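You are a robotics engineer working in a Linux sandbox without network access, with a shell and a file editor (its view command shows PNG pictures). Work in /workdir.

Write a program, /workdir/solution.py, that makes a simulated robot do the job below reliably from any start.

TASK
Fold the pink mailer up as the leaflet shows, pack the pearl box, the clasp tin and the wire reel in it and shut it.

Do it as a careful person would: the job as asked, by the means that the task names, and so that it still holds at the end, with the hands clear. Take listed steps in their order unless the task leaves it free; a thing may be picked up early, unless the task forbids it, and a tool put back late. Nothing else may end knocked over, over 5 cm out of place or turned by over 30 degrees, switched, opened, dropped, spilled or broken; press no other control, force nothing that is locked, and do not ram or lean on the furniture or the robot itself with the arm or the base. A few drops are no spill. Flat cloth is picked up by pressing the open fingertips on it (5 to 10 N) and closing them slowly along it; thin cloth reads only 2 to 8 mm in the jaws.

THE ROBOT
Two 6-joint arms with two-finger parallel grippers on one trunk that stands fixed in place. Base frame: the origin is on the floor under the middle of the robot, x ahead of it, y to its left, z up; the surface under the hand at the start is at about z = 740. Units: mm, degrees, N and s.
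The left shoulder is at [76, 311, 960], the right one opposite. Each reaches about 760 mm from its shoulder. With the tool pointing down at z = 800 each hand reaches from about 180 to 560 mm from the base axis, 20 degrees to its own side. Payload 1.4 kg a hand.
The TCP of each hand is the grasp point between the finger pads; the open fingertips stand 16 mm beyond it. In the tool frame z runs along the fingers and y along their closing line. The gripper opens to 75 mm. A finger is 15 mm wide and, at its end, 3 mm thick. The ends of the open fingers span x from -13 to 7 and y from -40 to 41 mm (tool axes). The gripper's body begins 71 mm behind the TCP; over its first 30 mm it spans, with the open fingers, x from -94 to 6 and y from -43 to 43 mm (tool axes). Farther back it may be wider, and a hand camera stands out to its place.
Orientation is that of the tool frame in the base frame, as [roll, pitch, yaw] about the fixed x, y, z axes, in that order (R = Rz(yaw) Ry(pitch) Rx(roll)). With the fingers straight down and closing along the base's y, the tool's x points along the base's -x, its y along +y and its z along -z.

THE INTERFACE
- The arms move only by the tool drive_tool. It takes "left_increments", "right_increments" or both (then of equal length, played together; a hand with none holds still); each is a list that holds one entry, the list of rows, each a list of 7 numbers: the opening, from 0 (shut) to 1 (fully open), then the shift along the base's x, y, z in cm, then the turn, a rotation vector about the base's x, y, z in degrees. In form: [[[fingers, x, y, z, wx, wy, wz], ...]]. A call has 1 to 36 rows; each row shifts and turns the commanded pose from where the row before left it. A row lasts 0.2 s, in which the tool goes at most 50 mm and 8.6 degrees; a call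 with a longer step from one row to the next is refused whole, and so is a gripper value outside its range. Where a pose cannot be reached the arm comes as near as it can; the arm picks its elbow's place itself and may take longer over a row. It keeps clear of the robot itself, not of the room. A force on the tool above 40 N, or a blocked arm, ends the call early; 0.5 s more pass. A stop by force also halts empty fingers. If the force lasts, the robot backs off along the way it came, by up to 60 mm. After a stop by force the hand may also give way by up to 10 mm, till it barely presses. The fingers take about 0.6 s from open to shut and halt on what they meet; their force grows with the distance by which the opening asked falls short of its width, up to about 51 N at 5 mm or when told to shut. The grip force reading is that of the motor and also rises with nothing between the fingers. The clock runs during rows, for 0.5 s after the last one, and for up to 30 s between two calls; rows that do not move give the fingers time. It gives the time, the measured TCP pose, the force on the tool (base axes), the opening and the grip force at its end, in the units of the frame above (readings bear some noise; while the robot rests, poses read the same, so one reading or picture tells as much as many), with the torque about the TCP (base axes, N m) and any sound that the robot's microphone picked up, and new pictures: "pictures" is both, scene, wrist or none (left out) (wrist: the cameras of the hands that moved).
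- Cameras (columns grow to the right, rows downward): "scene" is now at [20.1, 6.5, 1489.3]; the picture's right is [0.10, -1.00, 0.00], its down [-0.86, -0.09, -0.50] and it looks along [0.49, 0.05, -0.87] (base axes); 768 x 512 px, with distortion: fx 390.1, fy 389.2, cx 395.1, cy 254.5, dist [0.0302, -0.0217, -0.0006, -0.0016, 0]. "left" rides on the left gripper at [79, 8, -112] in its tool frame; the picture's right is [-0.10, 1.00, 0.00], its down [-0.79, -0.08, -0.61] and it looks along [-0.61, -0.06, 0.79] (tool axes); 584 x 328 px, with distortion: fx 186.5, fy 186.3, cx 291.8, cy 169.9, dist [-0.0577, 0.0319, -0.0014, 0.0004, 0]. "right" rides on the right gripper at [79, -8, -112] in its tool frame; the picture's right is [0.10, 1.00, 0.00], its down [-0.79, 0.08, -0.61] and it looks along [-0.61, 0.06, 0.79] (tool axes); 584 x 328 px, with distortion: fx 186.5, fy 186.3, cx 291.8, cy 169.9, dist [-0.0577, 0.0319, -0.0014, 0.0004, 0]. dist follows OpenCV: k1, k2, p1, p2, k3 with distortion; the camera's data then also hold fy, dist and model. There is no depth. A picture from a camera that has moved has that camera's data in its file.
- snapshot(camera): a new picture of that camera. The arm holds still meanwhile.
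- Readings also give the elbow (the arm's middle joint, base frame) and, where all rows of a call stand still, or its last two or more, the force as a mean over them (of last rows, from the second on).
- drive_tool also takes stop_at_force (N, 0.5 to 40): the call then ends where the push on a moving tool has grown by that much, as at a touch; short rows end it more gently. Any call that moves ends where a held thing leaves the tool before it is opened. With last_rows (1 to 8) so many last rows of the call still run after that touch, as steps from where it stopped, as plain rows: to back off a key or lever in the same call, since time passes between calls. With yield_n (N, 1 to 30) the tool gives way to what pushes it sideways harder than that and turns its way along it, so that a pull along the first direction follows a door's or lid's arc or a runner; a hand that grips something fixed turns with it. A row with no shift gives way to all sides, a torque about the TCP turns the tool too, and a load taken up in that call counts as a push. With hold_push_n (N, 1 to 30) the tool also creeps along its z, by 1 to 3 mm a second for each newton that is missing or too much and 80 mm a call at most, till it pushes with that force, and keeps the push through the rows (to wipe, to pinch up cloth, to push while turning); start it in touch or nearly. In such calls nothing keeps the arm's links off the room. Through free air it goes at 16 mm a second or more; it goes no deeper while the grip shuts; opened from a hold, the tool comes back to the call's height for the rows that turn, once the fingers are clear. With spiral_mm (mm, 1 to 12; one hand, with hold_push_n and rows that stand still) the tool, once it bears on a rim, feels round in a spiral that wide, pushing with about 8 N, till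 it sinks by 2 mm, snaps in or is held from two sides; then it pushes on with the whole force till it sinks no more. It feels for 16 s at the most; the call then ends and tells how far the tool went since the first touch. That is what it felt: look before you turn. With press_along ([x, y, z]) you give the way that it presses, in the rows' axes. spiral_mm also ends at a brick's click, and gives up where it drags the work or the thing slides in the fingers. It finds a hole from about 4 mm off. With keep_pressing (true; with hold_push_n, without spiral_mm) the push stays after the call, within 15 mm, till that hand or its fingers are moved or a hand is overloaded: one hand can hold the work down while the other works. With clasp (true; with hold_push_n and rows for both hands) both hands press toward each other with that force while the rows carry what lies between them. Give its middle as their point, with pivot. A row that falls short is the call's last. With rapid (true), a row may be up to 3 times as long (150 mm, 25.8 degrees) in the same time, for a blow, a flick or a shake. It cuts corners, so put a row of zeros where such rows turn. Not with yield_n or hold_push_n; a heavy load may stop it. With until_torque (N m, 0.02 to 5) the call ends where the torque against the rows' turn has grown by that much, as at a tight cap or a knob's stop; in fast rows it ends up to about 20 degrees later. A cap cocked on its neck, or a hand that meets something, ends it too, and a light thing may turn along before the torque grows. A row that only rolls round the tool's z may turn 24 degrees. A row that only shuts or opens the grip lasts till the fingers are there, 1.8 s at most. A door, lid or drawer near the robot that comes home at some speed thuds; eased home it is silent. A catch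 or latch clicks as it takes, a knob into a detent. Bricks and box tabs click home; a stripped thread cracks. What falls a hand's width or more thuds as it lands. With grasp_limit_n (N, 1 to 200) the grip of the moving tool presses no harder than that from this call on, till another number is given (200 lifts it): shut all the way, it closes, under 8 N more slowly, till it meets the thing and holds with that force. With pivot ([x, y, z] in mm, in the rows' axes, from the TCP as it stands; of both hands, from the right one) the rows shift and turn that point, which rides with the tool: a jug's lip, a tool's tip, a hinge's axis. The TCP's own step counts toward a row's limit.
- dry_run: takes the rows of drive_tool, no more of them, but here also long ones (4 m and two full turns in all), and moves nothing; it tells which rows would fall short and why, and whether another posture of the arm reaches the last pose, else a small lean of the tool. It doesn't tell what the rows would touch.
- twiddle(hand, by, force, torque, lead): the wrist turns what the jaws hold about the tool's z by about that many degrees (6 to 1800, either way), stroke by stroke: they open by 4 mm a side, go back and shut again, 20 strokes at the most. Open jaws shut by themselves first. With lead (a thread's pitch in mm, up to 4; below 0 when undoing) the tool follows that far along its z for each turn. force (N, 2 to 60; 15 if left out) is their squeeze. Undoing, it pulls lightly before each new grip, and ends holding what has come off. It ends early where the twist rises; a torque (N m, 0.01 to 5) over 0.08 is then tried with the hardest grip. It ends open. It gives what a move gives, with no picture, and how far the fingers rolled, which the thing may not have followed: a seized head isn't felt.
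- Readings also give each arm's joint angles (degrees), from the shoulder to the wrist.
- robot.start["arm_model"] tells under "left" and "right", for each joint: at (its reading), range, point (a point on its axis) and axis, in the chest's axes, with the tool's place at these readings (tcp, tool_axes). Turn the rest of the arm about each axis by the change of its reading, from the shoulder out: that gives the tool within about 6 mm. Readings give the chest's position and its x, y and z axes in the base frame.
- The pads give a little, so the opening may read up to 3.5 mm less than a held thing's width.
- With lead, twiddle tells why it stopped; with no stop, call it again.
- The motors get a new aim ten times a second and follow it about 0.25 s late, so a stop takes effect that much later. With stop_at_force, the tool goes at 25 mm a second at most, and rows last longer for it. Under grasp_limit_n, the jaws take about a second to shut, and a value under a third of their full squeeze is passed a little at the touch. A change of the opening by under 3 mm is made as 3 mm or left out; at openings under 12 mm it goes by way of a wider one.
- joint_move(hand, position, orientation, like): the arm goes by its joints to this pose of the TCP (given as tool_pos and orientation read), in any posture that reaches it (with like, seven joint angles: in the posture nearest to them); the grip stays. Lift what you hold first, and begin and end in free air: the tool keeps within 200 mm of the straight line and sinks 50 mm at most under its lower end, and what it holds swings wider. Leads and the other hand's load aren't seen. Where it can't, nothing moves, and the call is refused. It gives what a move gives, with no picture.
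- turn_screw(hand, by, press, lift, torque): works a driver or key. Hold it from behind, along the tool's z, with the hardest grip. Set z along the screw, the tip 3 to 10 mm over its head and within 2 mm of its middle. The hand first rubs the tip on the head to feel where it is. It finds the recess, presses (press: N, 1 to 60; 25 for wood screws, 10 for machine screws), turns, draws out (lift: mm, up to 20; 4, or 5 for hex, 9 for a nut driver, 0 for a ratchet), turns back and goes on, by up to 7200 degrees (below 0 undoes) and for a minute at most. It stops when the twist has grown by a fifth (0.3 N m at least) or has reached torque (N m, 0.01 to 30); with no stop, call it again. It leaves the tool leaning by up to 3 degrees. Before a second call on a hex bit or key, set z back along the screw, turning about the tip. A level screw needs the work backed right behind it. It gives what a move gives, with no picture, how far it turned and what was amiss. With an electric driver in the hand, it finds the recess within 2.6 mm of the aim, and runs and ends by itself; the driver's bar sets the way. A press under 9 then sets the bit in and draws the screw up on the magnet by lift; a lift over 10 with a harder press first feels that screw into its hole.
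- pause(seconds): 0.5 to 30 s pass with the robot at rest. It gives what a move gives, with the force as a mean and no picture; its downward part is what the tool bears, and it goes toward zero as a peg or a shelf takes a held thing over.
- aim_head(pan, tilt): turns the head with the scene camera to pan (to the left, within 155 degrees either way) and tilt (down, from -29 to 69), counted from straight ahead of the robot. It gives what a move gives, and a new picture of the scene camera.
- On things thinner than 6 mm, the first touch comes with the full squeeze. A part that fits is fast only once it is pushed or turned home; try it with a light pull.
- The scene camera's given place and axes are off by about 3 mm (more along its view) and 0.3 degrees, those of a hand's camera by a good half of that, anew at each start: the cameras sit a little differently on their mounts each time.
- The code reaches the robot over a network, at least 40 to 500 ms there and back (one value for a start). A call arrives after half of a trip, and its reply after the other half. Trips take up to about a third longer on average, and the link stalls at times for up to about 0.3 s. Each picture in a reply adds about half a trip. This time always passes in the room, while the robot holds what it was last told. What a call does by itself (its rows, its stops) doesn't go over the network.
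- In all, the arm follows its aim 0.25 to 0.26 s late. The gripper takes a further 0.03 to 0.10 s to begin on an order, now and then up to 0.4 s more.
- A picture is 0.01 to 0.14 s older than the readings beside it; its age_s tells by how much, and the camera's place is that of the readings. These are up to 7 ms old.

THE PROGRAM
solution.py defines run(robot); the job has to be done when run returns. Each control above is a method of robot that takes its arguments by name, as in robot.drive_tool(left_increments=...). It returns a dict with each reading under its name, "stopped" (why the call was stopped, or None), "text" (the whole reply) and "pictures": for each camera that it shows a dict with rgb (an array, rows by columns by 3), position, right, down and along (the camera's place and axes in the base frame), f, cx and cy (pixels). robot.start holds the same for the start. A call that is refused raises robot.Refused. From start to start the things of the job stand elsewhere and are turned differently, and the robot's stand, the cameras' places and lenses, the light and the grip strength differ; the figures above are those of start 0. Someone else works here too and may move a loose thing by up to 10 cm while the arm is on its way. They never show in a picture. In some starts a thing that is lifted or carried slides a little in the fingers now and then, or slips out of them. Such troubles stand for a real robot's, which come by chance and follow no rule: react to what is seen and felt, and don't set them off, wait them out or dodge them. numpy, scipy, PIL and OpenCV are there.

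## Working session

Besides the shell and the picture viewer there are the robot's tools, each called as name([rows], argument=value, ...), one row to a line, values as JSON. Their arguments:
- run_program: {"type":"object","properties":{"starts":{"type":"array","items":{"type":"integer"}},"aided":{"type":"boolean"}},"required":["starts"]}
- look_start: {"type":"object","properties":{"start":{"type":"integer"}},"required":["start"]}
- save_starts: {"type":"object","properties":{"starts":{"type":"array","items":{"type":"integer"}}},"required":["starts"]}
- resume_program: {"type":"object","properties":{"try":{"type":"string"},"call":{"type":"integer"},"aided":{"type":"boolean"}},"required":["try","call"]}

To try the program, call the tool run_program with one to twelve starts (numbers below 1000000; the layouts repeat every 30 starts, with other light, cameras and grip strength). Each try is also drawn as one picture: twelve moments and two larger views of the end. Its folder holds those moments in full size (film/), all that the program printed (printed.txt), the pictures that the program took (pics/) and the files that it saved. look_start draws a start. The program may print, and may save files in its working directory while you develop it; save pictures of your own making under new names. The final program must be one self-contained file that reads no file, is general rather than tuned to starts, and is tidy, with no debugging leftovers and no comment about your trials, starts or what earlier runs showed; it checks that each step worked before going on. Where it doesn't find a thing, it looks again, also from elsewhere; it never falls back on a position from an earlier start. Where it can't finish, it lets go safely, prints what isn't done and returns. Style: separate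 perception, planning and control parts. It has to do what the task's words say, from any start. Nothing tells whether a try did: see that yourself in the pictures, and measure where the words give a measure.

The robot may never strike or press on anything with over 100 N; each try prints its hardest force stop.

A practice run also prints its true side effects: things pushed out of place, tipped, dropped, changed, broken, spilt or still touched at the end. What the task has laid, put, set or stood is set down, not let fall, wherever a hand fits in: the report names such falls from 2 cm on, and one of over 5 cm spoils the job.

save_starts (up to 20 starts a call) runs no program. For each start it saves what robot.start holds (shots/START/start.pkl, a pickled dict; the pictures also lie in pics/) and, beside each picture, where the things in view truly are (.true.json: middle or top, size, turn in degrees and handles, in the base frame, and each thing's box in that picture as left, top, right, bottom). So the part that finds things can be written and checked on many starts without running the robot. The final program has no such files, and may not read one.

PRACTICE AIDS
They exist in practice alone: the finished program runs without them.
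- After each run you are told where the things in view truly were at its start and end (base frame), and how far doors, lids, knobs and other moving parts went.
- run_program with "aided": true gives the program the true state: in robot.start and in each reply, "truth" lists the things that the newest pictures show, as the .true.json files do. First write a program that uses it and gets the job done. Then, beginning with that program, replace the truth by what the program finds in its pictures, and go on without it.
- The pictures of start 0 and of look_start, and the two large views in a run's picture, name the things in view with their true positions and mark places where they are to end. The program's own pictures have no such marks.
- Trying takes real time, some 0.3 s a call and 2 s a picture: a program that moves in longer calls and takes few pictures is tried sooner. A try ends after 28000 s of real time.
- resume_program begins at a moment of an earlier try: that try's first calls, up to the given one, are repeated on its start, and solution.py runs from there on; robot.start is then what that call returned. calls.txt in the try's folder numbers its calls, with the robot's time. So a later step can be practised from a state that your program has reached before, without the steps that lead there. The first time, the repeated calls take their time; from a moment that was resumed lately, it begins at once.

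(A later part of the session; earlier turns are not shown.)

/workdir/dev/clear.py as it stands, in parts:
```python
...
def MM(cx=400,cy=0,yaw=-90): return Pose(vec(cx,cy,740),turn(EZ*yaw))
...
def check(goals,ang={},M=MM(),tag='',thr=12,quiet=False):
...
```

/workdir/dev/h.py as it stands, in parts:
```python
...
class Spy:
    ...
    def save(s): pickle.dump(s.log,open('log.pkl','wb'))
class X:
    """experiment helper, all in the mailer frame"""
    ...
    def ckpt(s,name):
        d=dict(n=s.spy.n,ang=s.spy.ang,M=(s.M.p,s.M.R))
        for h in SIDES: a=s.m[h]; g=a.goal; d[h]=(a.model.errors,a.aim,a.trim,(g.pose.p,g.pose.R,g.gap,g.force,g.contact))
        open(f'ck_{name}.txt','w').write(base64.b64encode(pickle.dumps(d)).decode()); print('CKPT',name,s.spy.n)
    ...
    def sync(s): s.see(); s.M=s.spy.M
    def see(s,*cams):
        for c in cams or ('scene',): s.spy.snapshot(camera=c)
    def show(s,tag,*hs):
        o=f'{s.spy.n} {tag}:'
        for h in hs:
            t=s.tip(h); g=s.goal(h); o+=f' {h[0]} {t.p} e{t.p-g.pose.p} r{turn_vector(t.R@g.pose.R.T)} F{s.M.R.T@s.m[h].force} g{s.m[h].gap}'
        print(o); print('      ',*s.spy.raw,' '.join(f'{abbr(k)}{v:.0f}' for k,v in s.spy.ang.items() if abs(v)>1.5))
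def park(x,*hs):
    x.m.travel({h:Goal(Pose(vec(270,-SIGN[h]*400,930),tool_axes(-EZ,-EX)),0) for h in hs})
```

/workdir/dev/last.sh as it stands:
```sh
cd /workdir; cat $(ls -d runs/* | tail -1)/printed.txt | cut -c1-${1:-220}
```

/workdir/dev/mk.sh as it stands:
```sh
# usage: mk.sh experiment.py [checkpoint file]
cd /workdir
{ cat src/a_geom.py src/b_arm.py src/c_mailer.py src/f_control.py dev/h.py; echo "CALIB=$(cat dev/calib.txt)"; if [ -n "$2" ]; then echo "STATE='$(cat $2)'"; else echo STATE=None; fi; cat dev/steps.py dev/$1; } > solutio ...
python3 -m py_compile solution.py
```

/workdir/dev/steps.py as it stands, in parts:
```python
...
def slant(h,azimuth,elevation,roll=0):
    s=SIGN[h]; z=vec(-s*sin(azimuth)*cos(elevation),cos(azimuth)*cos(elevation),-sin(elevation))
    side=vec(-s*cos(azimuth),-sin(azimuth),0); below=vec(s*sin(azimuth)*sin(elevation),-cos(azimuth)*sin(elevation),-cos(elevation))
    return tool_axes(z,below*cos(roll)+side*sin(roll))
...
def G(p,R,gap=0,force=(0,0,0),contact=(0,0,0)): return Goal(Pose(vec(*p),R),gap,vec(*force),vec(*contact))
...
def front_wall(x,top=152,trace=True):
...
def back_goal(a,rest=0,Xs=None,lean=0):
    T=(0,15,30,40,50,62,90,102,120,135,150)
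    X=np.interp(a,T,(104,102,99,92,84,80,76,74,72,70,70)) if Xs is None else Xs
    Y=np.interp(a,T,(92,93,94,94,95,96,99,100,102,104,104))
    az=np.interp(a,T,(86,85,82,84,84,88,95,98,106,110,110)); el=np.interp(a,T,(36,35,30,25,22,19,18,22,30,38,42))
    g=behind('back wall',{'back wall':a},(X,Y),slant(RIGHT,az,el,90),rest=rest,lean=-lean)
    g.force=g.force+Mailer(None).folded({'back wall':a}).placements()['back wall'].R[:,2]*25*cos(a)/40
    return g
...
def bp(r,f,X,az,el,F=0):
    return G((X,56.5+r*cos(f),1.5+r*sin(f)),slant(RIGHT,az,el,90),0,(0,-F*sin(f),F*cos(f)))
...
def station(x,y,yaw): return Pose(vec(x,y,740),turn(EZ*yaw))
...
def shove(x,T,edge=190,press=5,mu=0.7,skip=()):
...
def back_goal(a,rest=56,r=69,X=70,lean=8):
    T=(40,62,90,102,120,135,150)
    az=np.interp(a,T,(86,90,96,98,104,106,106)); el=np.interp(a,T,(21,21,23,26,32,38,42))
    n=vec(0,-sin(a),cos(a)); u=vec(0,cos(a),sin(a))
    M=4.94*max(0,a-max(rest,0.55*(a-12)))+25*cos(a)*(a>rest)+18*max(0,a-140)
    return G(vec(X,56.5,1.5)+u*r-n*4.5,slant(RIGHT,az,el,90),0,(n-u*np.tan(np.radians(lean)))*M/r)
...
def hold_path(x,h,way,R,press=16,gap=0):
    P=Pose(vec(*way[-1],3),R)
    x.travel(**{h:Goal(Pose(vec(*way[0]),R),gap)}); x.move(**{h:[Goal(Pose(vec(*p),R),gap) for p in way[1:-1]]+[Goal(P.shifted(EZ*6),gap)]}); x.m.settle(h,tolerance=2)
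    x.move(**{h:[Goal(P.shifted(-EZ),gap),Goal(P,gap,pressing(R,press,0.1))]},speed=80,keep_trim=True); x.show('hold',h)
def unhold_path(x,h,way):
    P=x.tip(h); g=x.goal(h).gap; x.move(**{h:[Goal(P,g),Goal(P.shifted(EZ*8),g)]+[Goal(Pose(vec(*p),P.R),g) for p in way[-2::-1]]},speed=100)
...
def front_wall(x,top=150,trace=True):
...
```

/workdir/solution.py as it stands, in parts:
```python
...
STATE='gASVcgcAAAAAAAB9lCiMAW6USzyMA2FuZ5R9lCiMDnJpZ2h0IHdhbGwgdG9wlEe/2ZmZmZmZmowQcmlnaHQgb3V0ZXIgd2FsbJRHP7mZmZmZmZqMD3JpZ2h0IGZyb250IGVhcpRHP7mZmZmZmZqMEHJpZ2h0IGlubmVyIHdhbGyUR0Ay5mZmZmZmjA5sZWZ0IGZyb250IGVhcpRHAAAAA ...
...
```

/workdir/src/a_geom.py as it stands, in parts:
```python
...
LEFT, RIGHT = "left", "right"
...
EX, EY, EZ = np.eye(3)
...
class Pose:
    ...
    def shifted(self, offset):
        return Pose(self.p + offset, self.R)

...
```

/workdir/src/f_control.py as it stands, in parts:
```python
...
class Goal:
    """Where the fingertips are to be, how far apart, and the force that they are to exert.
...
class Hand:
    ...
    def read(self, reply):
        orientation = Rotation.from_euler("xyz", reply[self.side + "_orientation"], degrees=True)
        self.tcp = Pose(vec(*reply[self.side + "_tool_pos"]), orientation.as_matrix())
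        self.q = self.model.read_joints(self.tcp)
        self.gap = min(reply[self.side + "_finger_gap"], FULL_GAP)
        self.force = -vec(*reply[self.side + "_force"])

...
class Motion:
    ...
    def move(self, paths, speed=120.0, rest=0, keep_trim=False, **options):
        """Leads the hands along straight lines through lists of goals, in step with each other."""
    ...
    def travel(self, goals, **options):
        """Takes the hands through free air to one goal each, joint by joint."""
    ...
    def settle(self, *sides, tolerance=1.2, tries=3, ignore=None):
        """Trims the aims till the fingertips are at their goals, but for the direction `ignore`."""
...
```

resume_program(try="042_start8", call=60, aided=true)

```text
start 8: the program ran to its end; ended at 258 s after 67 calls; force stops 0; side effects: none; picture: runs/045_start8/film.png
truly, at the start (base frame, mm): pink mailer middle [394.0, -21.0, 741.0], turned -88.0 degrees; pearl box middle [666.0, 266.0, 748.0], turned 91.0 degrees; pink mailer inside top [398.0, -21.0, 743.0], turned -88.0 degrees; clasp tin middle [423.0, 296.0, 748.0], turned 148.0 degrees; wire reel middle [491.0, -398.0, 748.0], turned 29.0 degrees; pink mailer right wall top middle [400.0, -186.0, 741.0], turned to 0.0 degrees (shut 90.0, open 0.0); pink mailer right outer wall middle [399.0, -151.0, 741.0], turned to -0.0 degrees (shut 90.0, open 0.0); pink mailer right front ear middle [312.0, -144.0, 741.0], turned to -0.0 degrees (shut 90.0, open 0.0); pink mailer right inner wall middle [402.0, -220.0, 741.0], turned to 0.0 degrees (shut 90.0, open 0.0); pink mailer left front ear middle [303.0, 95.0, 741.0], turned to -0.0 degrees (shut 90.0, open 0.0); pink mailer left outer wall middle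 [389.0, 109.0, 741.0], turned to -0.0 degrees (shut 90.0, open 0.0); pink mailer left wall top middle [387.0, 144.0, 741.0], turned to 0.0 degrees (shut 90.0, open 0.0); pink mailer right back ear middle [485.0, -138.0, 741.0], turned to 0.0 degrees (shut 90.0, open 0.0); pink mailer left inner wall middle [386.0, 178.0, 741.0], turned to 0.0 degrees (shut 90.0, open 0.0); pink mailer front wall middle [306.0, -25.0, 741.0], turned to 0.0 degrees (shut 90.0, open 0.0); pink mailer left back ear middle [476.0, 102.0, 741.0], turned to 0.0 degrees (shut 90.0, open 0.0)
truly, at the end (base frame, mm): pink mailer middle [443.0, 45.0, 741.0], turned -76.0 degrees; pearl box middle [666.0, 266.0, 748.0], turned 91.0 degrees; pink mailer inside top [447.0, 46.0, 743.0], turned -76.0 degrees; clasp tin middle [423.0, 296.0, 748.0], turned 148.0 degrees; wire reel middle [491.0, -398.0, 748.0], turned 29.0 degrees; pink mailer left inner wall middle [397.0, 238.0, 751.0], turned to 16.5 degrees (shut 90.0, open 0.0); pink mailer left wall top middle [404.0, 206.0, 742.0], turned to 0.1 degrees (shut 90.0, open 0.0); pink mailer left front ear middle [344.0, 145.0, 767.0], turned to 0.0 degrees (shut 90.0, open 0.0); pink mailer left outer wall middle [413.0, 172.0, 742.0], turned to 0.3 degrees (shut 90.0, open 0.0); pink mailer left back ear middle [499.0, 182.0, 742.0], turned to 0.3 degrees (shut 90.0, open 0.0); pink mailer right front ear middle [400.0, -89.0, 767.0], turned to 0.0 degrees (shut 90.0, open 0.0); pink mailer right inner wall middle [489.0, -147.0, 751.0], turned to 18.4 degrees (shut 90.0, open 0.0); pink mailer right wall top middle [482.0, -115.0, 742.0], turned to -0.3 degrees (shut 90.0, open 0.0); pink mailer front wall middle [371.0, 28.0, 767.0],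 turned to 56.2 degrees (shut 90.0, open 0.0); pink mailer left lid wing middle [587.0, 193.0, 742.0], turned to 0.4 degrees (shut 90.0, open 0.0); pink mailer right outer wall middle [473.0, -81.0, 742.0], turned to 0.1 degrees (shut 90.0, open 0.0)
truly, parts that move: pink mailer right wall top turns from 90 (shut) to 0 (open) degrees: 0 at the start, -0.4 to 3.6 on the way, -0.3 at the end; pink mailer right outer wall turns from 90 (shut) to 0 (open) degrees: -0 at the start, -0.1 to 0.2 on the way, 0.1 at the end; pink mailer right front ear turns from 90 (shut) to 0 (open) degrees: -0 at the start, -0 to 0.1 on the way, 0 at the end; pink mailer right inner wall turns from 90 (shut) to 0 (open) degrees: 0 at the start, 0 to 41.1 on the way, 18.4 at the end; pink mailer left front ear turns from 90 (shut) to 0 (open) degrees: -0 at the start, -0.1 to -0 on the way, 0 at the end; pink mailer left outer wall turns from 90 (shut) to 0 (open) degrees: -0 at the start, -0.2 to 0.7 on the way, 0.3 at the end; pink mailer left wall top turns from 90 (shut) to 0 (open) degrees: 0 at the start, 0 to 7.3 on the way, 0.1 at the end; pink mailer right back ear turns from 90 (shut) to 0 (open) degrees: 0 at the start, 0 to 0.3 on the way, 0.3 at the end
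.  -0.2] F[ 0.6 -0.1  1.5] g0.0
       [381.0, -6.0, 741.0] -86.0 0 RIW19 LIW17 FW12 RLW21
81 90: r [66.1 47.3 52.6] e[ -3.9 -13.7  -2.9] r[-5.3 -0.2  0.9] F[ 0.7  1.3 -0.8] g0.0
       [381.0, -6.0, 741.0] -86.0 0 RIW19 LIW17 FW12 RLW21
83 122: r [74.7  9.  29.9] e[  4.7 -22.7 -19.8] r[-5.6 -3.9  1.1] F[ 0.2 -2.9  1.7] g0.0
       [381.0, -6.0, 741.0] -86.0 0 RIW19 LIW17 FW12 RLW21
85 150: r [ 83.2 -10.7   5.7] e[ 13.2 -22.7 -26.7] r[-4.6 -6.3  1.3] F[-1.  -1.4 -1.9] g0.0
       [381.0, -6.0, 741.0] -86.0 0 RIW19 LIW17 FW12 RLW21
90 held: r [70.6 14.2 33.6] e[0.6 2.2 1.2] r[ 0.6  0.1 -0.2] F[ 0.1  2.4 -0.1] g0.0 l [ -1.8 -14.1   3.2] e[-3.2  0.3  0.2] r[0.2 0.5 0.4] F[ 0.5  1.8 -8.3] g0.0
       [381.0, -6.0, 741.0] -86.0 0 RIW19 LIW17 FW12 RLW21
92 off: r [168.5  77.1  64.4] e[-1.5  2.2 -3.1] r[-0.3  0.1  0.2] F[ 1.2  2.2 -1.1] g0.0
       [381.0, -6.0, 741.0] -86.0 0 RIW19 LIW17 FW12 RLW21
   ! 93 left hand out of reach, approached as far as the arm can: row 1 (row 1: the arm would meet the robot's body; short by 3.0 mm and 1.0 degrees)
96 end:
       [412.0, 50.0, 742.0] -91.0 0 RIW19 LIW17 FW13 RLW21
CKPT back 96
102 hold: l [-13.7  16.1   4.8] e[ 1.3 -1.9  1.8] r[-0.6  0.2 -0.2] F[  1.7   1.2 -15.3] g0.0
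       [412.0, 50.0, 741.0] -91.0 0 RIW19 LIW17 FW13 RLW21
109 45: r [  42.7 -111.6   25.2] e[ 0.1 -8.9 -4.8] r[-1.9  0.2  0.9] F[-2.1  5.3  1.5] g0.0
       [412.0, 50.0, 741.0] -91.0 0 RIW19 LIW17 FW29 RLW21
111 90: r [ 48.8 -74.3  46.1] e[  3.8 -13.3  -4.9] r[-2.6 -1.6  1.4] F[-0.6  7.6 -1.1] g0.0
       [425.0, 50.0, 741.0] -87.0 0 RIW19 LIW17 FW59 RLW21
113 135: r [ 41.8 -31.8  28.6] e[ -3.2  -7.1 -11.1] r[-2.6  0.3  1.2] F[-0.2  4.6 -2.7] g0.0
       [425.0, 50.0, 741.0] -87.0 0 RIW19 LIW17 FW111 RLW21
115 150: r [ 44.  -40.7   1.3] e[ -1.  -24.8 -28.9] r[-6.9 -0.3  2.5] F[ 0.6  6.3 -6.6] g0.0
       [427.0, 50.0, 741.0] -86.0 0 RIW19 LIW17 FW70 RLW21
120 held: r [ 63.  -20.8  15.3] e[ 18.   -5.  -14.9] r[-1.3 -3.8 -1.1] F[-1.3  5.3  4.2] g0.0 l [-11.3  36.8   7. ] e[ 3.7 18.8  4. ] r[ 3.9 -0.6  0.2] F[ -0.8  -3.2 -10. ] g0.0
       [442.0, 44.0, 743.0] -77.0 2 RIW19 LIW17 FW76 RLW21 BW2
   ! 121 right hand out of reach, approached as far as the arm can: row 2 (row 2: the arm would meet the other arm; short by 7.0 mm and 1.0 degrees)
122 off: r [41.6 -2.2 64.9] e[0. 0. 0.] r[0. 0. 0.] F[1.2 2.2 0.6] g0.0
       [443.0, 45.0, 741.0] -76.0 0 RIW19 LIW17 FW68 RLW21
127 end:
       [443.0, 45.0, 741.0] -76.0 0 RIW18 LIW16 FW56 RLW21
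CKPT walls 127
```

```bash
cd /workdir && sh dev/last.sh 230 | head -24; grep -E "CKPT" -B4 runs/042_start8/printed.txt | head -8 | cut -c1-200
```

```text
61 go:
       [382.0, -12.0, 742.0] -93.0 0 RIW19 LIW17 FW15 RLW17
   ! 64 left hand out of reach, approached as far as the arm can: row 3 (row 3: the arm would meet the robot's body; short by 15.0 mm and 3.0 degrees)
64 hold: l [  1.5 -14.4   3. ] e[0. 0. 0.] r[0. 0. 0.] F[ 0.7  0.3 -6.6] g0.0
       [382.0, -12.0, 741.0] -93.0 0 RIW19 LIW17 FW15 RLW17
72 under: r [123.3 188.9   5.7] e[ 1.3 -0.4 -3.5] r[-0.3 -0.1  0. ] F[-0.2  0.4  1.3] g0.0
       [382.0, -12.0, 741.0] -93.0 0 RIW19 LIW17 FW15 RLW20
74 first: r [70.9 32.4 48. ] e[ -1.1 -22.4  -3.4] r[-7.1 -0.2  0.8] F[-0.6 -0.9 -0.2] g0.0
       [381.0, -6.0, 741.0] -86.0 0 RIW19 LIW17 FW12 RLW21
79 off: r [ 70.6 104.7  26.5] e[0.6 0.  0.2] r[-0.1  0.  -0.2] F[ 0.6 -0.1  1.5] g0.0
       [381.0, -6.0, 741.0] -86.0 0 RIW19 LIW17 FW12 RLW21
81 90: r [66.1 47.3 52.6] e[ -3.9 -13.7  -2.9] r[-5.3 -0.2  0.9] F[ 0.7  1.3 -0.8] g0.0
       [381.0, -6.0, 741.0] -86.0 0 RIW19 LIW17 FW12 RLW21
83 122: r [74.7  9.  29.9] e[  4.7 -22.7 -19.8] r[-5.6 -3.9  1.1] F[ 0.2 -2.9  1.7] g0.0
       [381.0, -6.0, 741.0] -86.0 0 RIW19 LIW17 FW12 RLW21
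85 150: r [ 83.2 -10.7   5.7] e[ 13.2 -22.7 -26.7] r[-4.6 -6.3  1.3] F[-1.  -1.4 -1.9] g0.0
       [381.0, -6.0, 741.0] -86.0 0 RIW19 LIW17 FW12 RLW21
90 held: r [70.6 14.2 33.6] e[0.6 2.2 1.2] r[ 0.6  0.1 -0.2] F[ 0.1  2.4 -0.1] g0.0 l [ -1.8 -14.1   3.2] e[-3.2  0.3  0.2] r[0.2 0.5 0.4] F[ 0.5  1.8 -8.3] g0.0
       [381.0, -6.0, 741.0] -86.0 0 RIW19 LIW17 FW12 RLW21
92 off: r [168.5  77.1  64.4] e[-1.5  2.2 -3.1] r[-0.3  0.1  0.2] F[ 1.2  2.2 -1.1] g0.0
       [381.0, -6.0, 741.0] -86.0 0 RIW19 LIW17 FW12 RLW21
   ! 93 left hand out of reach, approached as far as the arm can: row 1 (row 1: the arm would meet the robot's body; short by 3.0 mm and 1.0 degrees)
96 end:
       [412.0, 50.0, 742.0] -91.0 0 RIW19 LIW17 FW13 RLW21
pinch 68.2 0.0 [  1.    2.7 -13.4]
pinch 66.0 62.0 [  1.3  -4.2 -17.6]
60 end:
       [382.0, -12.0, 742.0] -93.0 0 RIW19 LIW17 FW15 RLW17
CKPT pinched 60
--
79 off: r [ 36.1 -76.5 108.5] e[ 1.1 -0.5 -0.5] r[ 0.1 -0.1 -0.1] F[ 2.4 -1.4  0.6] g0.0
       [382.0, -13.0, 741.0] -93.0 0 RFE-15 RIW19 LFE-15 LIW17 FW88 RLW17
```

```bash
cd /workdir && cat >> dev/steps.py <<'EOF'
LIFT=[(133,10,108,70,27,0.5),(133,20,108,72,20,0.8),(133,20,106,74,11,0.8),(125,20,72,76,11,0.9),(100,28,70,80,13,1.4),(76,38,70,84,16,2.3),(56,52,70,87,19,3.4),(54,70,70,92,22,4),(54,88,70,96,25,4.3)]
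def back_wall1(x,trace=True):
    h=RIGHT; way=[(10,-25,80),(10,-10)]
    hold_path(x,LEFT,way,slant(LEFT,25,58,-70),press=15)
    g=bp(133,3.3,160,70,30)
    x.travel(right=Goal(g.pose.shifted(EZ*60))); x.move(right=g); x.m.settle(h)
    x.move(right=bp(133,3.3,108,70,30,0.3),speed=40,keep_trim=True)
    if trace:
        x.see(); x.show('under',h)
        for w in LIFT: x.move(right=bp(*w),speed=60); x.see(); x.show(str(w),h)
        x.spy.pause(seconds=3)
    else: x.move(right=[bp(*w) for w in LIFT],speed=60,rest=15)
    g=bp(54,32,72,86,21)
    x.move(right=[bp(54,70,70,92,22,1.5),bp(54,50,70,88,20,0),g,Goal(g.pose.shifted(EX*100+EZ*15))],speed=80); x.see(); x.show('off',h)
    unhold_path(x,LEFT,way)
def back_wall2(x,rest,top=150,trace=True):
    h=RIGHT; way=[(0,-14,80),(0,-14)]
    hold_path(x,LEFT,way,slant(LEFT,0,35,-90),press=15)
    g=back_goal(rest-15,r=54)
    x.travel(right=Goal(g.pose.shifted(EX*100+EZ*15))); x.move(right=g); x.m.settle(h,tolerance=2)
    for seq in ((rest,62,75,90),(102,112,122),(135,143,top)):
        x.move(right=[back_goal(a,rest,r=54) for a in seq],speed=60)
        if trace: x.see(); x.show(f'{seq[-1]}',h)
    x.m.settle(h); x.spy.pause(seconds=8); x.see(); x.show('held',h,LEFT)
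    g=back_goal(75,88,r=54)
    x.move(right=[back_goal(a,88,r=54) for a in (135,120,105,90)]+[g,Goal(g.pose.shifted(EX*100+EZ*15))],speed=80); x.see(); x.show('off',h)
    unhold_path(x,LEFT,way)
EOF
cat > dev/t.py <<'EOF'
exec(open('/workdir/dev/clear.py').read())
M=MM(385,-10,-90)
A={'front wall':18,'right inner wall':18,'left inner wall':18,'right lid wing':22}
H=G((10,-10,3),slant(LEFT,25,58,-70),0,(0,0,-15))
for w in LIFT: check({RIGHT:bp(*w),LEFT:H},dict(A,**{'back wall':w[1]+np.degrees(5/w[0])}),M,str(w),thr=8)
M=MM(440,0,-90)
H=G((0,-14,3),slant(LEFT,0,35,-90),0,(0,0,-15))
for a in (30,60,90,120,150): check({RIGHT:back_goal(a,45,r=54),LEFT:H},dict(A,**{'back wall':max(a,45)}),M,str(a),thr=8)
EOF
python3 dev/t.py
cat > dev/e23.py <<'EOF'
def run(robot):
    x=X(robot,8,STATE); A=(8,16,25,34,44); h=RIGHT
    try:
        x.sync(); x.show('go')
        back_wall1(x); park(x,LEFT,RIGHT); x.sync(); x.show('end'); x.ckpt('back1')
        shove(x,station(440,0,-90),skip=(0,1,3,4,5,7)); park(x,LEFT,RIGHT); x.sync(); x.show('end'); x.ckpt('out')
        back_wall2(x,x.spy.ang['back wall']); park(x,LEFT,RIGHT); x.sync(); x.show('end'); x.ckpt('back')
        front_wall(x); park(x,LEFT,RIGHT); x.sync(); x.show('end'); x.ckpt('walls')
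    finally: x.spy.save()
EOF
sh dev/mk.sh e23.py runs/042_start8/ck_pinched.txt
```

```text
(133, 10, 108, 70, 27, 0.5)  r q[ 2. 67. 76.  1. 34. 41.] mg32 wind3 l q[ 56.  41. 112.  -1. 106. -43.] mg60 wind91 | r.finger-right lid wing 3
(133, 20, 108, 72, 20, 0.8)  r q[ 1. 65. 80. -6. 27. 45.] mg24 wind4 l q[ 56.  41. 112.  -1. 106. -43.] mg60 wind91 | r.finger-right lid wing 4
(133, 20, 106, 74, 11, 0.8)  r q[  0.  71.  80. -25.  19.  56.] mg17 wind4 l q[ 56.  41. 112.  -1. 106. -43.] mg60 wind91 | 
(125, 20, 72, 76, 11, 0.9)  r q[  4.  71.  80. -29.  21.  59.] mg18 wind5 l q[ 56.  41. 112.  -1. 106. -43.] mg60 wind91 | r.finger-right lid wing -3, r.finger-lid 4
(100, 28, 70, 80, 13, 1.4)  r q[  4.  67.  85. -18.  19.  49.] mg16 wind7 l q[ 56.  41. 112.  -1. 106. -43.] mg60 wind91 | r.finger-right lid wing -4, r.finger-lid -1
(76, 38, 70, 84, 16, 2.3)  r q[ 5. 63. 87. -3. 19. 35.] mg15 wind11 l q[ 56.  41. 112.  -1. 106. -43.] mg60 wind91 | r.finger-right lid wing -3, r.finger-lid -1
(56, 52, 70, 87, 19, 3.4)  r q[ 6. 60. 89.  7. 21. 26.] mg16 wind15 l q[ 56.  41. 112.  -1. 106. -43.] mg60 wind91 | r.finger-back wall 0, r.finger-right back ear 0, r.finger-lid 4, r.finger-right lid wing 4, r.body-right lid wing 5
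(54, 70, 70, 92, 22, 4)  r q[ 7. 59. 84. 25. 22. 13.] mg18 wind16 l q[ 56.  41. 112.  -1. 106. -43.] mg60 wind91 | r.body-right lid wing 3, r.finger-right lid wing 4, r.finger-lid 4, r.finger-right back ear 4, r.finger-back wall 5
(54, 88, 70, 96, 25, 4.3)  r q[ 8. 59. 82. 35. 25.  4.] mg22 wind19 l q[ 56.  41. 112.  -1. 106. -43.] mg60 wind91 | r.finger-back wall 6, r.finger-lid 6, r.finger-right lid wing 7, r.finger-right back ear 8
30  r q[ 6. 76. 59. 20. 23. 27.] mg21 wind0 l q[ 58.  53. 109. -19. 134. -48.] mg44 wind92 | l.body-front wall -1, l.body-right front ear -1, r.body-right lid wing 3, r.finger-right back ear 3, r.finger-back wall 6
60  r q[ 7. 72. 59. 30. 22. 19.] mg19 wind7 l q[ 58.  53. 109. -19. 134. -48.] mg44 wind92 | l.body-front wall -1, l.body-right front ear -1, r.finger-back wall 0, r.finger-right back ear 1, r.body-right lid wing 1, r.finger-lid 4, r.finger-right lid wing 5
90  r q[ 8. 73. 54. 49. 23.  5.] mg19 wind18 l q[ 58.  53. 109. -19. 134. -48.] mg44 wind92 | l.body-front wall -1, l.body-right front ear -1, r.finger-lid 5, r.finger-back wall 6, r.finger-right lid wing 6, r.finger-right back ear 7
120  r q[11. 73. 49. 64. 32. -7.] mg14 wind29 l q[ 58.  53. 109. -19. 134. -48.] mg44 wind92 | l.body-front wall -1, l.body-right front ear -1
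150  r q[13. 66. 62. 55. 42. -4.] mg27 wind52 l q[ 58.  53. 109. -19. 134. -48.] mg44 wind92 | l.body-right lid wing -20, l.body-tuck -19, l.body-lid -18, l.wrist-tuck -15, l.motor-tuck -11, l.body-front wall -1, l.body-right front ear -1, l.cam-tuck -0, l.motor-lid 2
```

resume_program(try="042_start8", call=60, aided=true)

```text
start 8: the program ran to its end; ended at 303 s after 92 calls; force stops 0; side effects: none; picture: runs/046_start8/film.png
truly, at the start (base frame, mm): pink mailer middle [394.0, -21.0, 741.0], turned -88.0 degrees; pearl box middle [666.0, 266.0, 748.0], turned 91.0 degrees; pink mailer inside top [398.0, -21.0, 743.0], turned -88.0 degrees; clasp tin middle [423.0, 296.0, 748.0], turned 148.0 degrees; wire reel middle [491.0, -398.0, 748.0], turned 29.0 degrees; pink mailer right wall top middle [400.0, -186.0, 741.0], turned to 0.0 degrees (shut 90.0, open 0.0); pink mailer right outer wall middle [399.0, -151.0, 741.0], turned to -0.0 degrees (shut 90.0, open 0.0); pink mailer right front ear middle [312.0, -144.0, 741.0], turned to -0.0 degrees (shut 90.0, open 0.0); pink mailer right inner wall middle [402.0, -220.0, 741.0], turned to 0.0 degrees (shut 90.0, open 0.0); pink mailer left front ear middle [303.0, 95.0, 741.0], turned to -0.0 degrees (shut 90.0, open 0.0); pink mailer left outer wall middle [389.0, 109.0, 741.0], turned to -0.0 degrees (shut 90.0, open 0.0); pink mailer left wall top middle [387.0, 144.0, 741.0], turned to 0.0 degrees (shut 90.0, open 0.0); pink mailer right back ear middle [485.0, -138.0, 741.0], turned to 0.0 degrees (shut 90.0, open 0.0); pink mailer left inner wall middle [386.0, 178.0, 741.0], turned to 0.0 degrees (shut 90.0, open 0.0); pink mailer front wall middle [306.0, -25.0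, 741.0], turned to 0.0 degrees (shut 90.0, open 0.0); pink mailer left back ear middle [476.0, 102.0, 741.0], turned to 0.0 degrees (shut 90.0, open 0.0)
truly, at the end (base frame, mm): pink mailer middle [438.0, -2.0, 741.0], turned -87.0 degrees; pearl box middle [666.0, 266.0, 748.0], turned 91.0 degrees; pink mailer inside top [442.0, -2.0, 743.0], turned -87.0 degrees; clasp tin middle [423.0, 296.0, 748.0], turned 148.0 degrees; wire reel middle [491.0, -398.0, 748.0], turned 29.0 degrees; pink mailer left inner wall middle [427.0, 196.0, 751.0], turned to 16.5 degrees (shut 90.0, open 0.0); pink mailer right inner wall middle [448.0, -199.0, 751.0], turned to 18.4 degrees (shut 90.0, open 0.0); pink mailer right front ear middle [383.0, -125.0, 771.0], turned to -1.2 degrees (shut 90.0, open 0.0); pink mailer left front ear middle [370.0, 114.0, 771.0], turned to -1.2 degrees (shut 90.0, open 0.0); pink mailer left wall top middle [429.0, 163.0, 742.0], turned to 0.2 degrees (shut 90.0, open 0.0); pink mailer right wall top middle [446.0, -167.0, 742.0], turned to 0.2 degrees (shut 90.0, open 0.0); pink mailer left outer wall middle [431.0, 128.0, 742.0], turned to 0.1 degrees (shut 90.0, open 0.0); pink mailer right outer wall middle [444.0, -132.0, 742.0], turned to 0.0 degrees (shut 90.0, open 0.0); pink mailer left lid wing middle [512.0, 112.0, 857.0], turned to 0.1 degrees (shut 90.0, open 0.0); pink mailer right lid wing middle [515.0, -107.0, 859.0], turned to 22.5 degrees (shut 90.0, open 0.0); pink mailer left back ear middle [497.0, 121.0, 770.0], turned to -7.9 degrees (shut 90.0, open 0.0)
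truly, parts that move: pink mailer right wall top turns from 90 (shut) to 0 (open) degrees: 0 at the start, -0.4 to 0.3 on the way, 0.2 at the end; pink mailer right outer wall turns from 90 (shut) to 0 (open) degrees: -0 at the start, -0 to 0.2 on the way, 0 at the end; pink mailer right front ear turns from 90 (shut) to 0 (open) degrees: -0 at the start, -7.2 to 0.1 on the way, -1.2 at the end; pink mailer right inner wall turns from 90 (shut) to 0 (open) degrees: 0 at the start, 0 to 18.9 on the way, 18.4 at the end; pink mailer left front ear turns from 90 (shut) to 0 (open) degrees: -0 at the start, -7.2 to -0 on the way, -1.2 at the end; pink mailer left outer wall turns from 90 (shut) to 0 (open) degrees: -0 at the start, -0 to 0.8 on the way, 0.1 at the end; pink mailer left wall top turns from 90 (shut) to 0 (open) degrees: 0 at the start, 0 to 0.8 on the way, 0.2 at the end; pink mailer right back ear turns from 90 (shut) to 0 (open) degrees: 0 at the start, -19.8 to 0.1 on the way, -7.9 at the end
W15 RLW22 BW11
CKPT out 102
106 hold: l [  3.5 -14.7   4.7] e[ 3.5 -0.7  1.7] r[-0.2 -0.8 -0.3] F[  2.3   0.3 -15.9] g0.0
       [433.0, -1.0, 741.0] -89.0 0 RIW18 LIW17 FW15 RLW22 BW11
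113 90: r [74.5 61.6 56.8] e[4.5 0.6 1.3] r[-0.6 -0.1 -0.8] F[-0.6 -2.  -1. ] g0.0
       [429.0, 0.0, 741.0] -90.0 0 RIW18 LIW17 FW15 RLW23 BW84
115 122: r [71.9 22.9 40.9] e[ 1.9 -8.8 -8.8] r[-1.8 -0.9  0.3] F[-0.6 -3.7 -1. ] g0.0
       [429.0, 0.0, 741.0] -90.0 0 RIW18 LIW17 FW15 RLW23 BW132
117 150: r [71.9 18.1 35.3] e[1.9 6.1 2.9] r[ 1.8  0.4 -0.4] F[-0.5 -6.1 -8. ] g0.0
       [429.0, 0.0, 741.0] -90.0 0 RIW18 RBE-10 LIW17 FW15 RLW23 BW140
122 held: r [70.5 16.6 33.2] e[0.5 4.6 0.8] r[ 0.7  0.3 -0.3] F[ -2.3  -8.4 -10.6] g0.0 l [  1.  -17.1   4.8] e[ 1.  -3.1  1.8] r[ 0.2 -0.4  0.2] F[  0.4   1.9 -15.8] g0.0
       [429.0, 0.0, 741.0] -90.0 0 RIW18 RBE-20 LIW17 FW15 RLW23 BW144 lid-6
124 off: r [171.5  74.7  68.2] e[ 1.5 -0.1  0.7] r[ 0.1 -0.  -0.1] F[1.1 2.7 0.3] g0.0
       [429.0, 0.0, 741.0] -90.0 0 RIW18 RBE-8 LIW17 FW15 RLW23 BW84
127 end:
       [429.0, 0.0, 741.0] -90.0 0 RIW18 RBE-8 LIW16 FW15 RLW23 BW84
CKPT back 127
131 hold: l [-14.5  19.1   5.2] e[0.5 1.1 2.2] r[-0.1  0.1 -0.3] F[  1.9   0.6 -16.7] g0.0
       [429.0, 0.0, 741.0] -90.0 0 RIW18 RBE-8 LIW16 FW15 LBE-8 RLW23 BW78
135 45: r [  44.9 -109.2   27. ] e[ 2.3 -6.6 -3. ] r[-1.4 -0.2  0.4] F[0.  2.5 1.1] g0.0
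       [429.0, 0.0, 741.0] -90.0 0 RIW18 RBE-8 LIW16 FW34 LBE-8 RLW23 BW78
137 90: r [ 50.5 -65.   51.4] e[ 5.5 -4.   0.4] r[-0.9 -0.9  0.3] F[-0.2  1.7 -0.2] g0.0
       [437.0, -2.0, 741.0] -87.0 0 RIW18 RBE-8 LIW16 FW74 LBE-8 RLW23 BW78
139 135: r [ 37.5 -25.7  41.1] e[-7.5 -1.   1.4] r[-0.4  1.7  1.1] F[ 0.4  2.4 -2.9] g0.0
       [437.0, -2.0, 741.0] -87.0 0 RIW18 RBE-8 LIW16 FW120 LBE-8 RLW23 BW78
141 150: r [ 34.9 -15.8  31.6] e[-10.1   0.1   1.5] r[-0.9  2.8  1.4] F[-0.8  3.8 -8.7] g0.0
       [437.0, -2.0, 741.0] -87.0 0 RFE-5 RIW18 LFE-5 RBE-8 LIW16 FW138 LBE-8 RLW23 BW78
146 held: r [ 35.6 -15.4  31.3] e[-9.4  0.5  1.2] r[0.3 1.5 1.2] F[ 3.7  4.3 -7.8] g0.0 l [-13.3  24.1   5.3] e[1.7 6.1 2.3] r[ 0.9 -0.4 -0.1] F[  0.9  -0.6 -16.4] g0.0
       [437.0, -2.0, 741.0] -87.0 0 RFE-7 RIW18 LFE-7 RBE-8 LIW16 FW138 LBE-8 RLW23 BW78
148 off: r [ 46.3 -75.1 112. ] e[1.3 0.9 1. ] r[ 0.3 -0.2  0. ] F[-0.1  0.1  0.2] g0.0
       [437.0, -2.0, 741.0] -87.0 0 RIW18 RBE-8 LIW16 FW82 LBE-8 RLW23 BW78
152 end:
       [438.0, -2.0, 741.0] -87.0 0 RIW18 RBE-8 LIW16 FW82 LBE-8 RLW22 BW78
CKPT walls 152
```

```bash
cd /workdir && sh dev/last.sh 170 | head -36
```

```text
61 go:
       [382.0, -12.0, 742.0] -93.0 0 RIW19 LIW17 FW15 RLW17
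64 hold: l [ 12.5 -10.1   4.7] e[ 2.5 -0.1  1.7] r[-0.4 -0.4 -0.2] F[  3.4   3.3 -16.6] g0.0
       [382.0, -12.0, 741.0] -93.0 0 RIW19 LIW17 FW15 RLW17
70 under: r [112.  192.    7.7] e[ 4.   2.7 -1.5] r[ 0.1 -0.  -0.3] F[-3.3 -0.3 -0.6] g0.0
       [382.0, -12.0, 741.0] -93.0 0 RIW19 LIW17 FW15 RLW31
72 (133, 10, 108, 70, 27, 0.5): r [109.6 187.2  21.6] e[ 1.6 -0.2 -3. ] r[-0.  -0.2  0. ] F[-1.1 -5.7  3.7] g0.0
       [382.0, -12.0, 741.0] -92.0 0 RIW19 LIW17 FW15 RLW36 BW3
74 (133, 20, 108, 72, 20, 0.8): r [108.4 180.2  40.2] e[ 0.4 -1.3 -6.8] r[-0.5 -0.5 -0.6] F[-0.5 -4.8  4.1] g0.0
       [382.0, -12.0, 741.0] -92.0 0 RIW19 LIW17 FW15 RLW36 BW9 lid4
76 (133, 20, 106, 74, 11, 0.8): r [107.6 180.5  43.6] e[ 1.6 -1.  -3.4] r[-0.3 -0.8 -0.7] F[-2.2 -0.3  1.6] g0.0
       [382.0, -12.0, 741.0] -92.0 0 RIW19 LIW17 FW15 RLW38 BW10 lid5
78 (125, 20, 72, 76, 11, 0.9): r [ 83.9 184.   43.3] e[11.9 10.  -0.9] r[ 0.7 -0.7 -3.1] F[-2.9 -0.2  0.9] g0.0
       [383.0, -9.0, 741.0] -88.0 0 RIW19 LIW17 FW15 RLW42 BW12 lid6
80 (100, 28, 70, 80, 13, 1.4): r [ 82.1 161.   44.2] e[12.1 16.2 -4.3] r[ 1.8 -1.3 -3.9] F[-1.9 -3.1  2.7] g0.0
       [383.0, -9.0, 741.0] -88.0 0 RIW19 LIW17 FW15 RLW38 BW18 lid8
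82 (76, 38, 70, 84, 16, 2.3): r [ 82.2 132.5  48.2] e[12.2 16.1 -0.1] r[ 2.8 -1.1 -3.3] F[-1.8 -5.4  3.1] g0.0
       [383.0, -9.0, 741.0] -88.0 0 RIW19 LIW17 FW15 RLW35 BW32 lid5
84 (56, 52, 70, 87, 19, 3.4): r [67.6 82.8 49.1] e[-2.4 -8.1  3.4] r[-1.1  1.3  1.2] F[ 1.2 -1.6  2.3] g0.0
       [383.0, -9.0, 741.0] -88.0 0 RIW19 LIW17 FW15 RLW22 BW8
86 (54, 70, 70, 92, 22, 4): r [66.6 57.4 60.2] e[ -3.4 -17.6   7.9] r[-4.7  2.2  1.3] F[-0.4 -3.4  1.8] g0.0
       [383.0, -9.0, 741.0] -88.0 0 RIW19 LIW17 FW15 RLW22 BW8
88 (54, 88, 70, 96, 25, 4.3): r [68.4 36.8 55.8] e[ -1.6 -21.6   0.3] r[-5.8  0.3  0.8] F[ 0.6 -1.7  2.2] g0.0
       [383.0, -9.0, 741.0] -88.0 0 RIW19 LIW17 FW15 RLW22 BW8
91 off: r [173.4 100.   45.3] e[ 1.4 -2.3  0.2] r[ 0.1 -0.2 -0.2] F[ 1.7  1.7 -0.2] g0.0
       [383.0, -9.0, 741.0] -88.0 0 RIW19 LIW17 FW15 RLW22 BW9
94 end:
       [385.0, -9.0, 750.0] -88.0 8 RIW19 LIW17 FW15 RLW22 BW9
CKPT back1 94
shove 1 (2, 6, 88, 88) want [440.  -0.] -90 l e[ 7.3 -2.2  1.1] F[ 3.5 -0.6 -3.5] r e[6.9 0.9 0.6] F[ 7.   3.1 -6.8]
102 end:
       [434.0, -1.0, 742.0] -89.0 0 RIW18 LIW17 FW15 RLW22 BW11
CKPT out 102
106 hold: l [  3.5 -14.7   4.7] e[ 3.5 -0.7  1.7] r[-0.2 -0.8 -0.3] F[  2.3   0.3 -15.9] g0.0
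       [433.0, -1.0, 741.0] -89.0 0 RIW18 LIW17 FW15 RLW22 BW11
113 90: r [74.5 61.6 56.8] e[4.5 0.6 1.3] r[-0.6 -0.1 -0.8] F[-0.6 -2.  -1. ] g0.0
```

```bash
cd /workdir && ls runs/046_start8/pics | grep png | tr '\n' ' '; python3 - <<'EOF'
import cv2,numpy as np
ims=[cv2.resize(cv2.imread(f'/workdir/runs/046_start8/pics/{n}_scene.png')[60:380,150:630],None,fx=1.6,fy=1.6,interpolation=cv2.INTER_CUBIC) for n in ('122','127','135','152')]
im=np.vstack([np.hstack(ims[:2]),np.hstack(ims[2:])])
cv2.imwrite('/workdir/pics/t.png',(255*(im/255.)**0.7).astype(np.uint8))
EOF
```

```text
083_scene.png 084_scene.png 095_scene.png 097_scene.png 099_scene.png 101_scene.png 103_scene.png 105_scene.png 107_scene.png 109_scene.png 111_scene.png 113_scene.png 116_scene.png 119_scene.png 128_scene.png 140_scene.png 142_scene.png 144_scene.png 150_scene.png 152_scene.png 155_scene.png 164_scene.png 166_scene.png 168_scene.png 170_scene.png 175_scene.png 177_scene.png 181_scene.png [ WARN:0@0.012] global loadsave.cpp:275 findDecoder imread_('/workdir/runs/046_start8/pics/122_scene.png'): can't open/read file: check file path/integrity
Traceback (most recent call last):
  File "<stdin>", line 2, in <module>
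TypeError: 'NoneType' object is not subscriptable
```

View /workdir/pics/t.png

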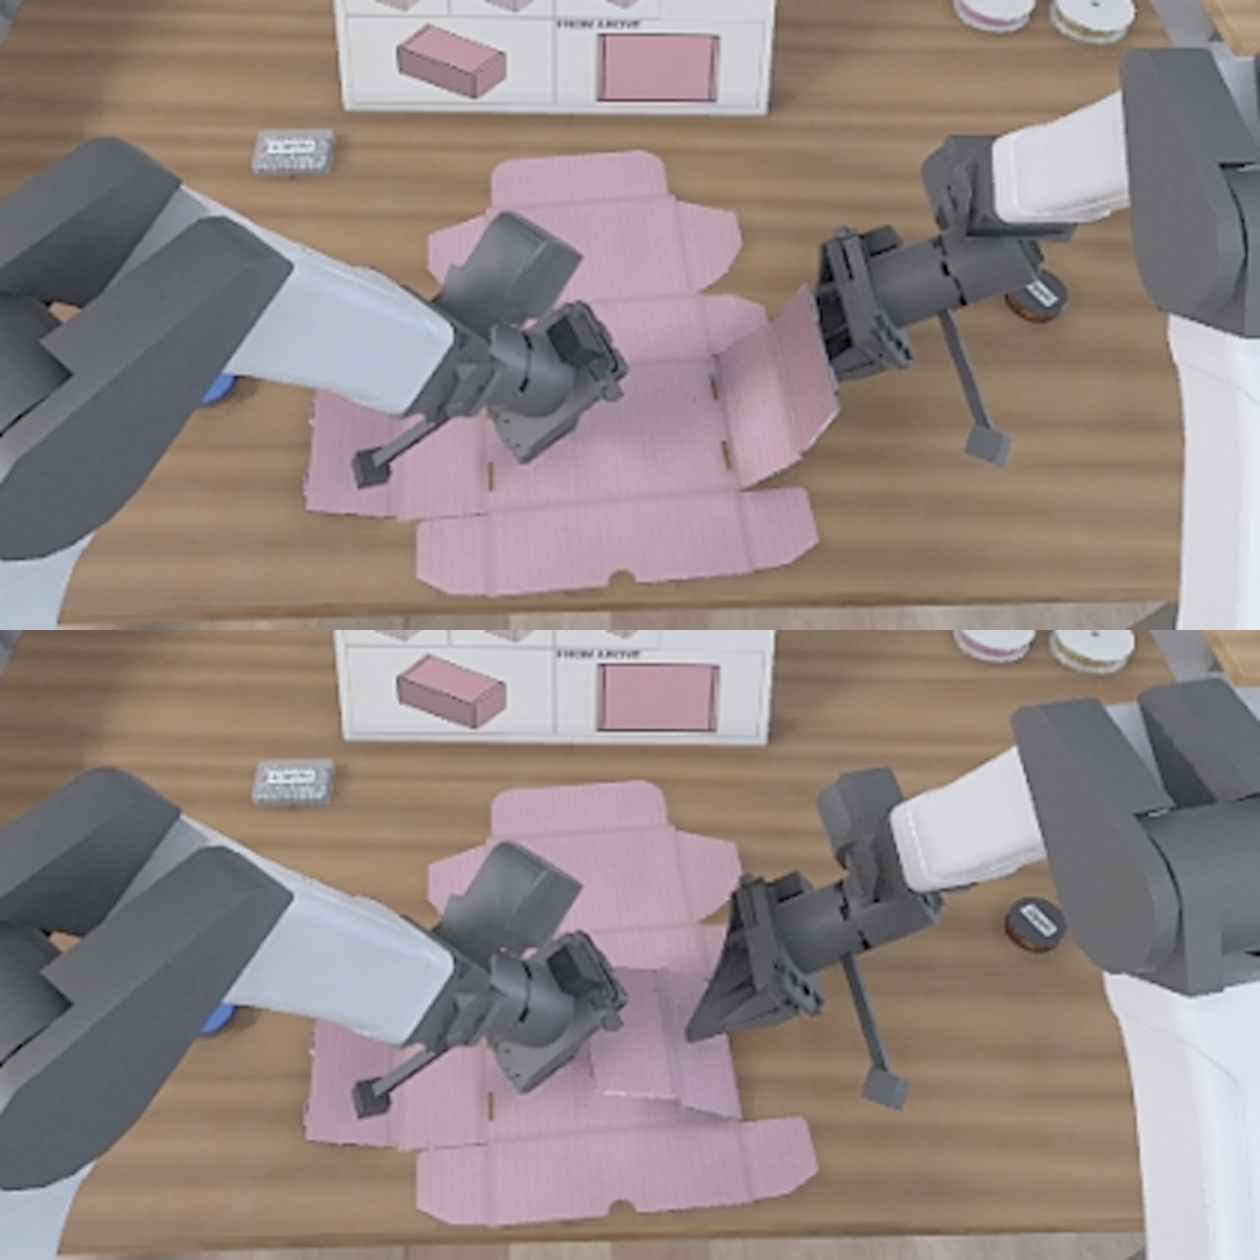

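```bash
cd /workdir && python3 - <<'EOF'
import cv2,numpy as np
ims=[cv2.resize(cv2.imread(f'/workdir/runs/046_start8/pics/{n}_scene.png')[40:380,150:630],None,fx=1.5,fy=1.5,interpolation=cv2.INTER_CUBIC) for n in ('150','155','164','181')]
im=np.vstack([np.hstack(ims[:2]),np.hstack(ims[2:])])
cv2.imwrite('/workdir/pics/t.png',(255*(im/255.)**0.7).astype(np.uint8))
EOF
```

```text
(no output)
```

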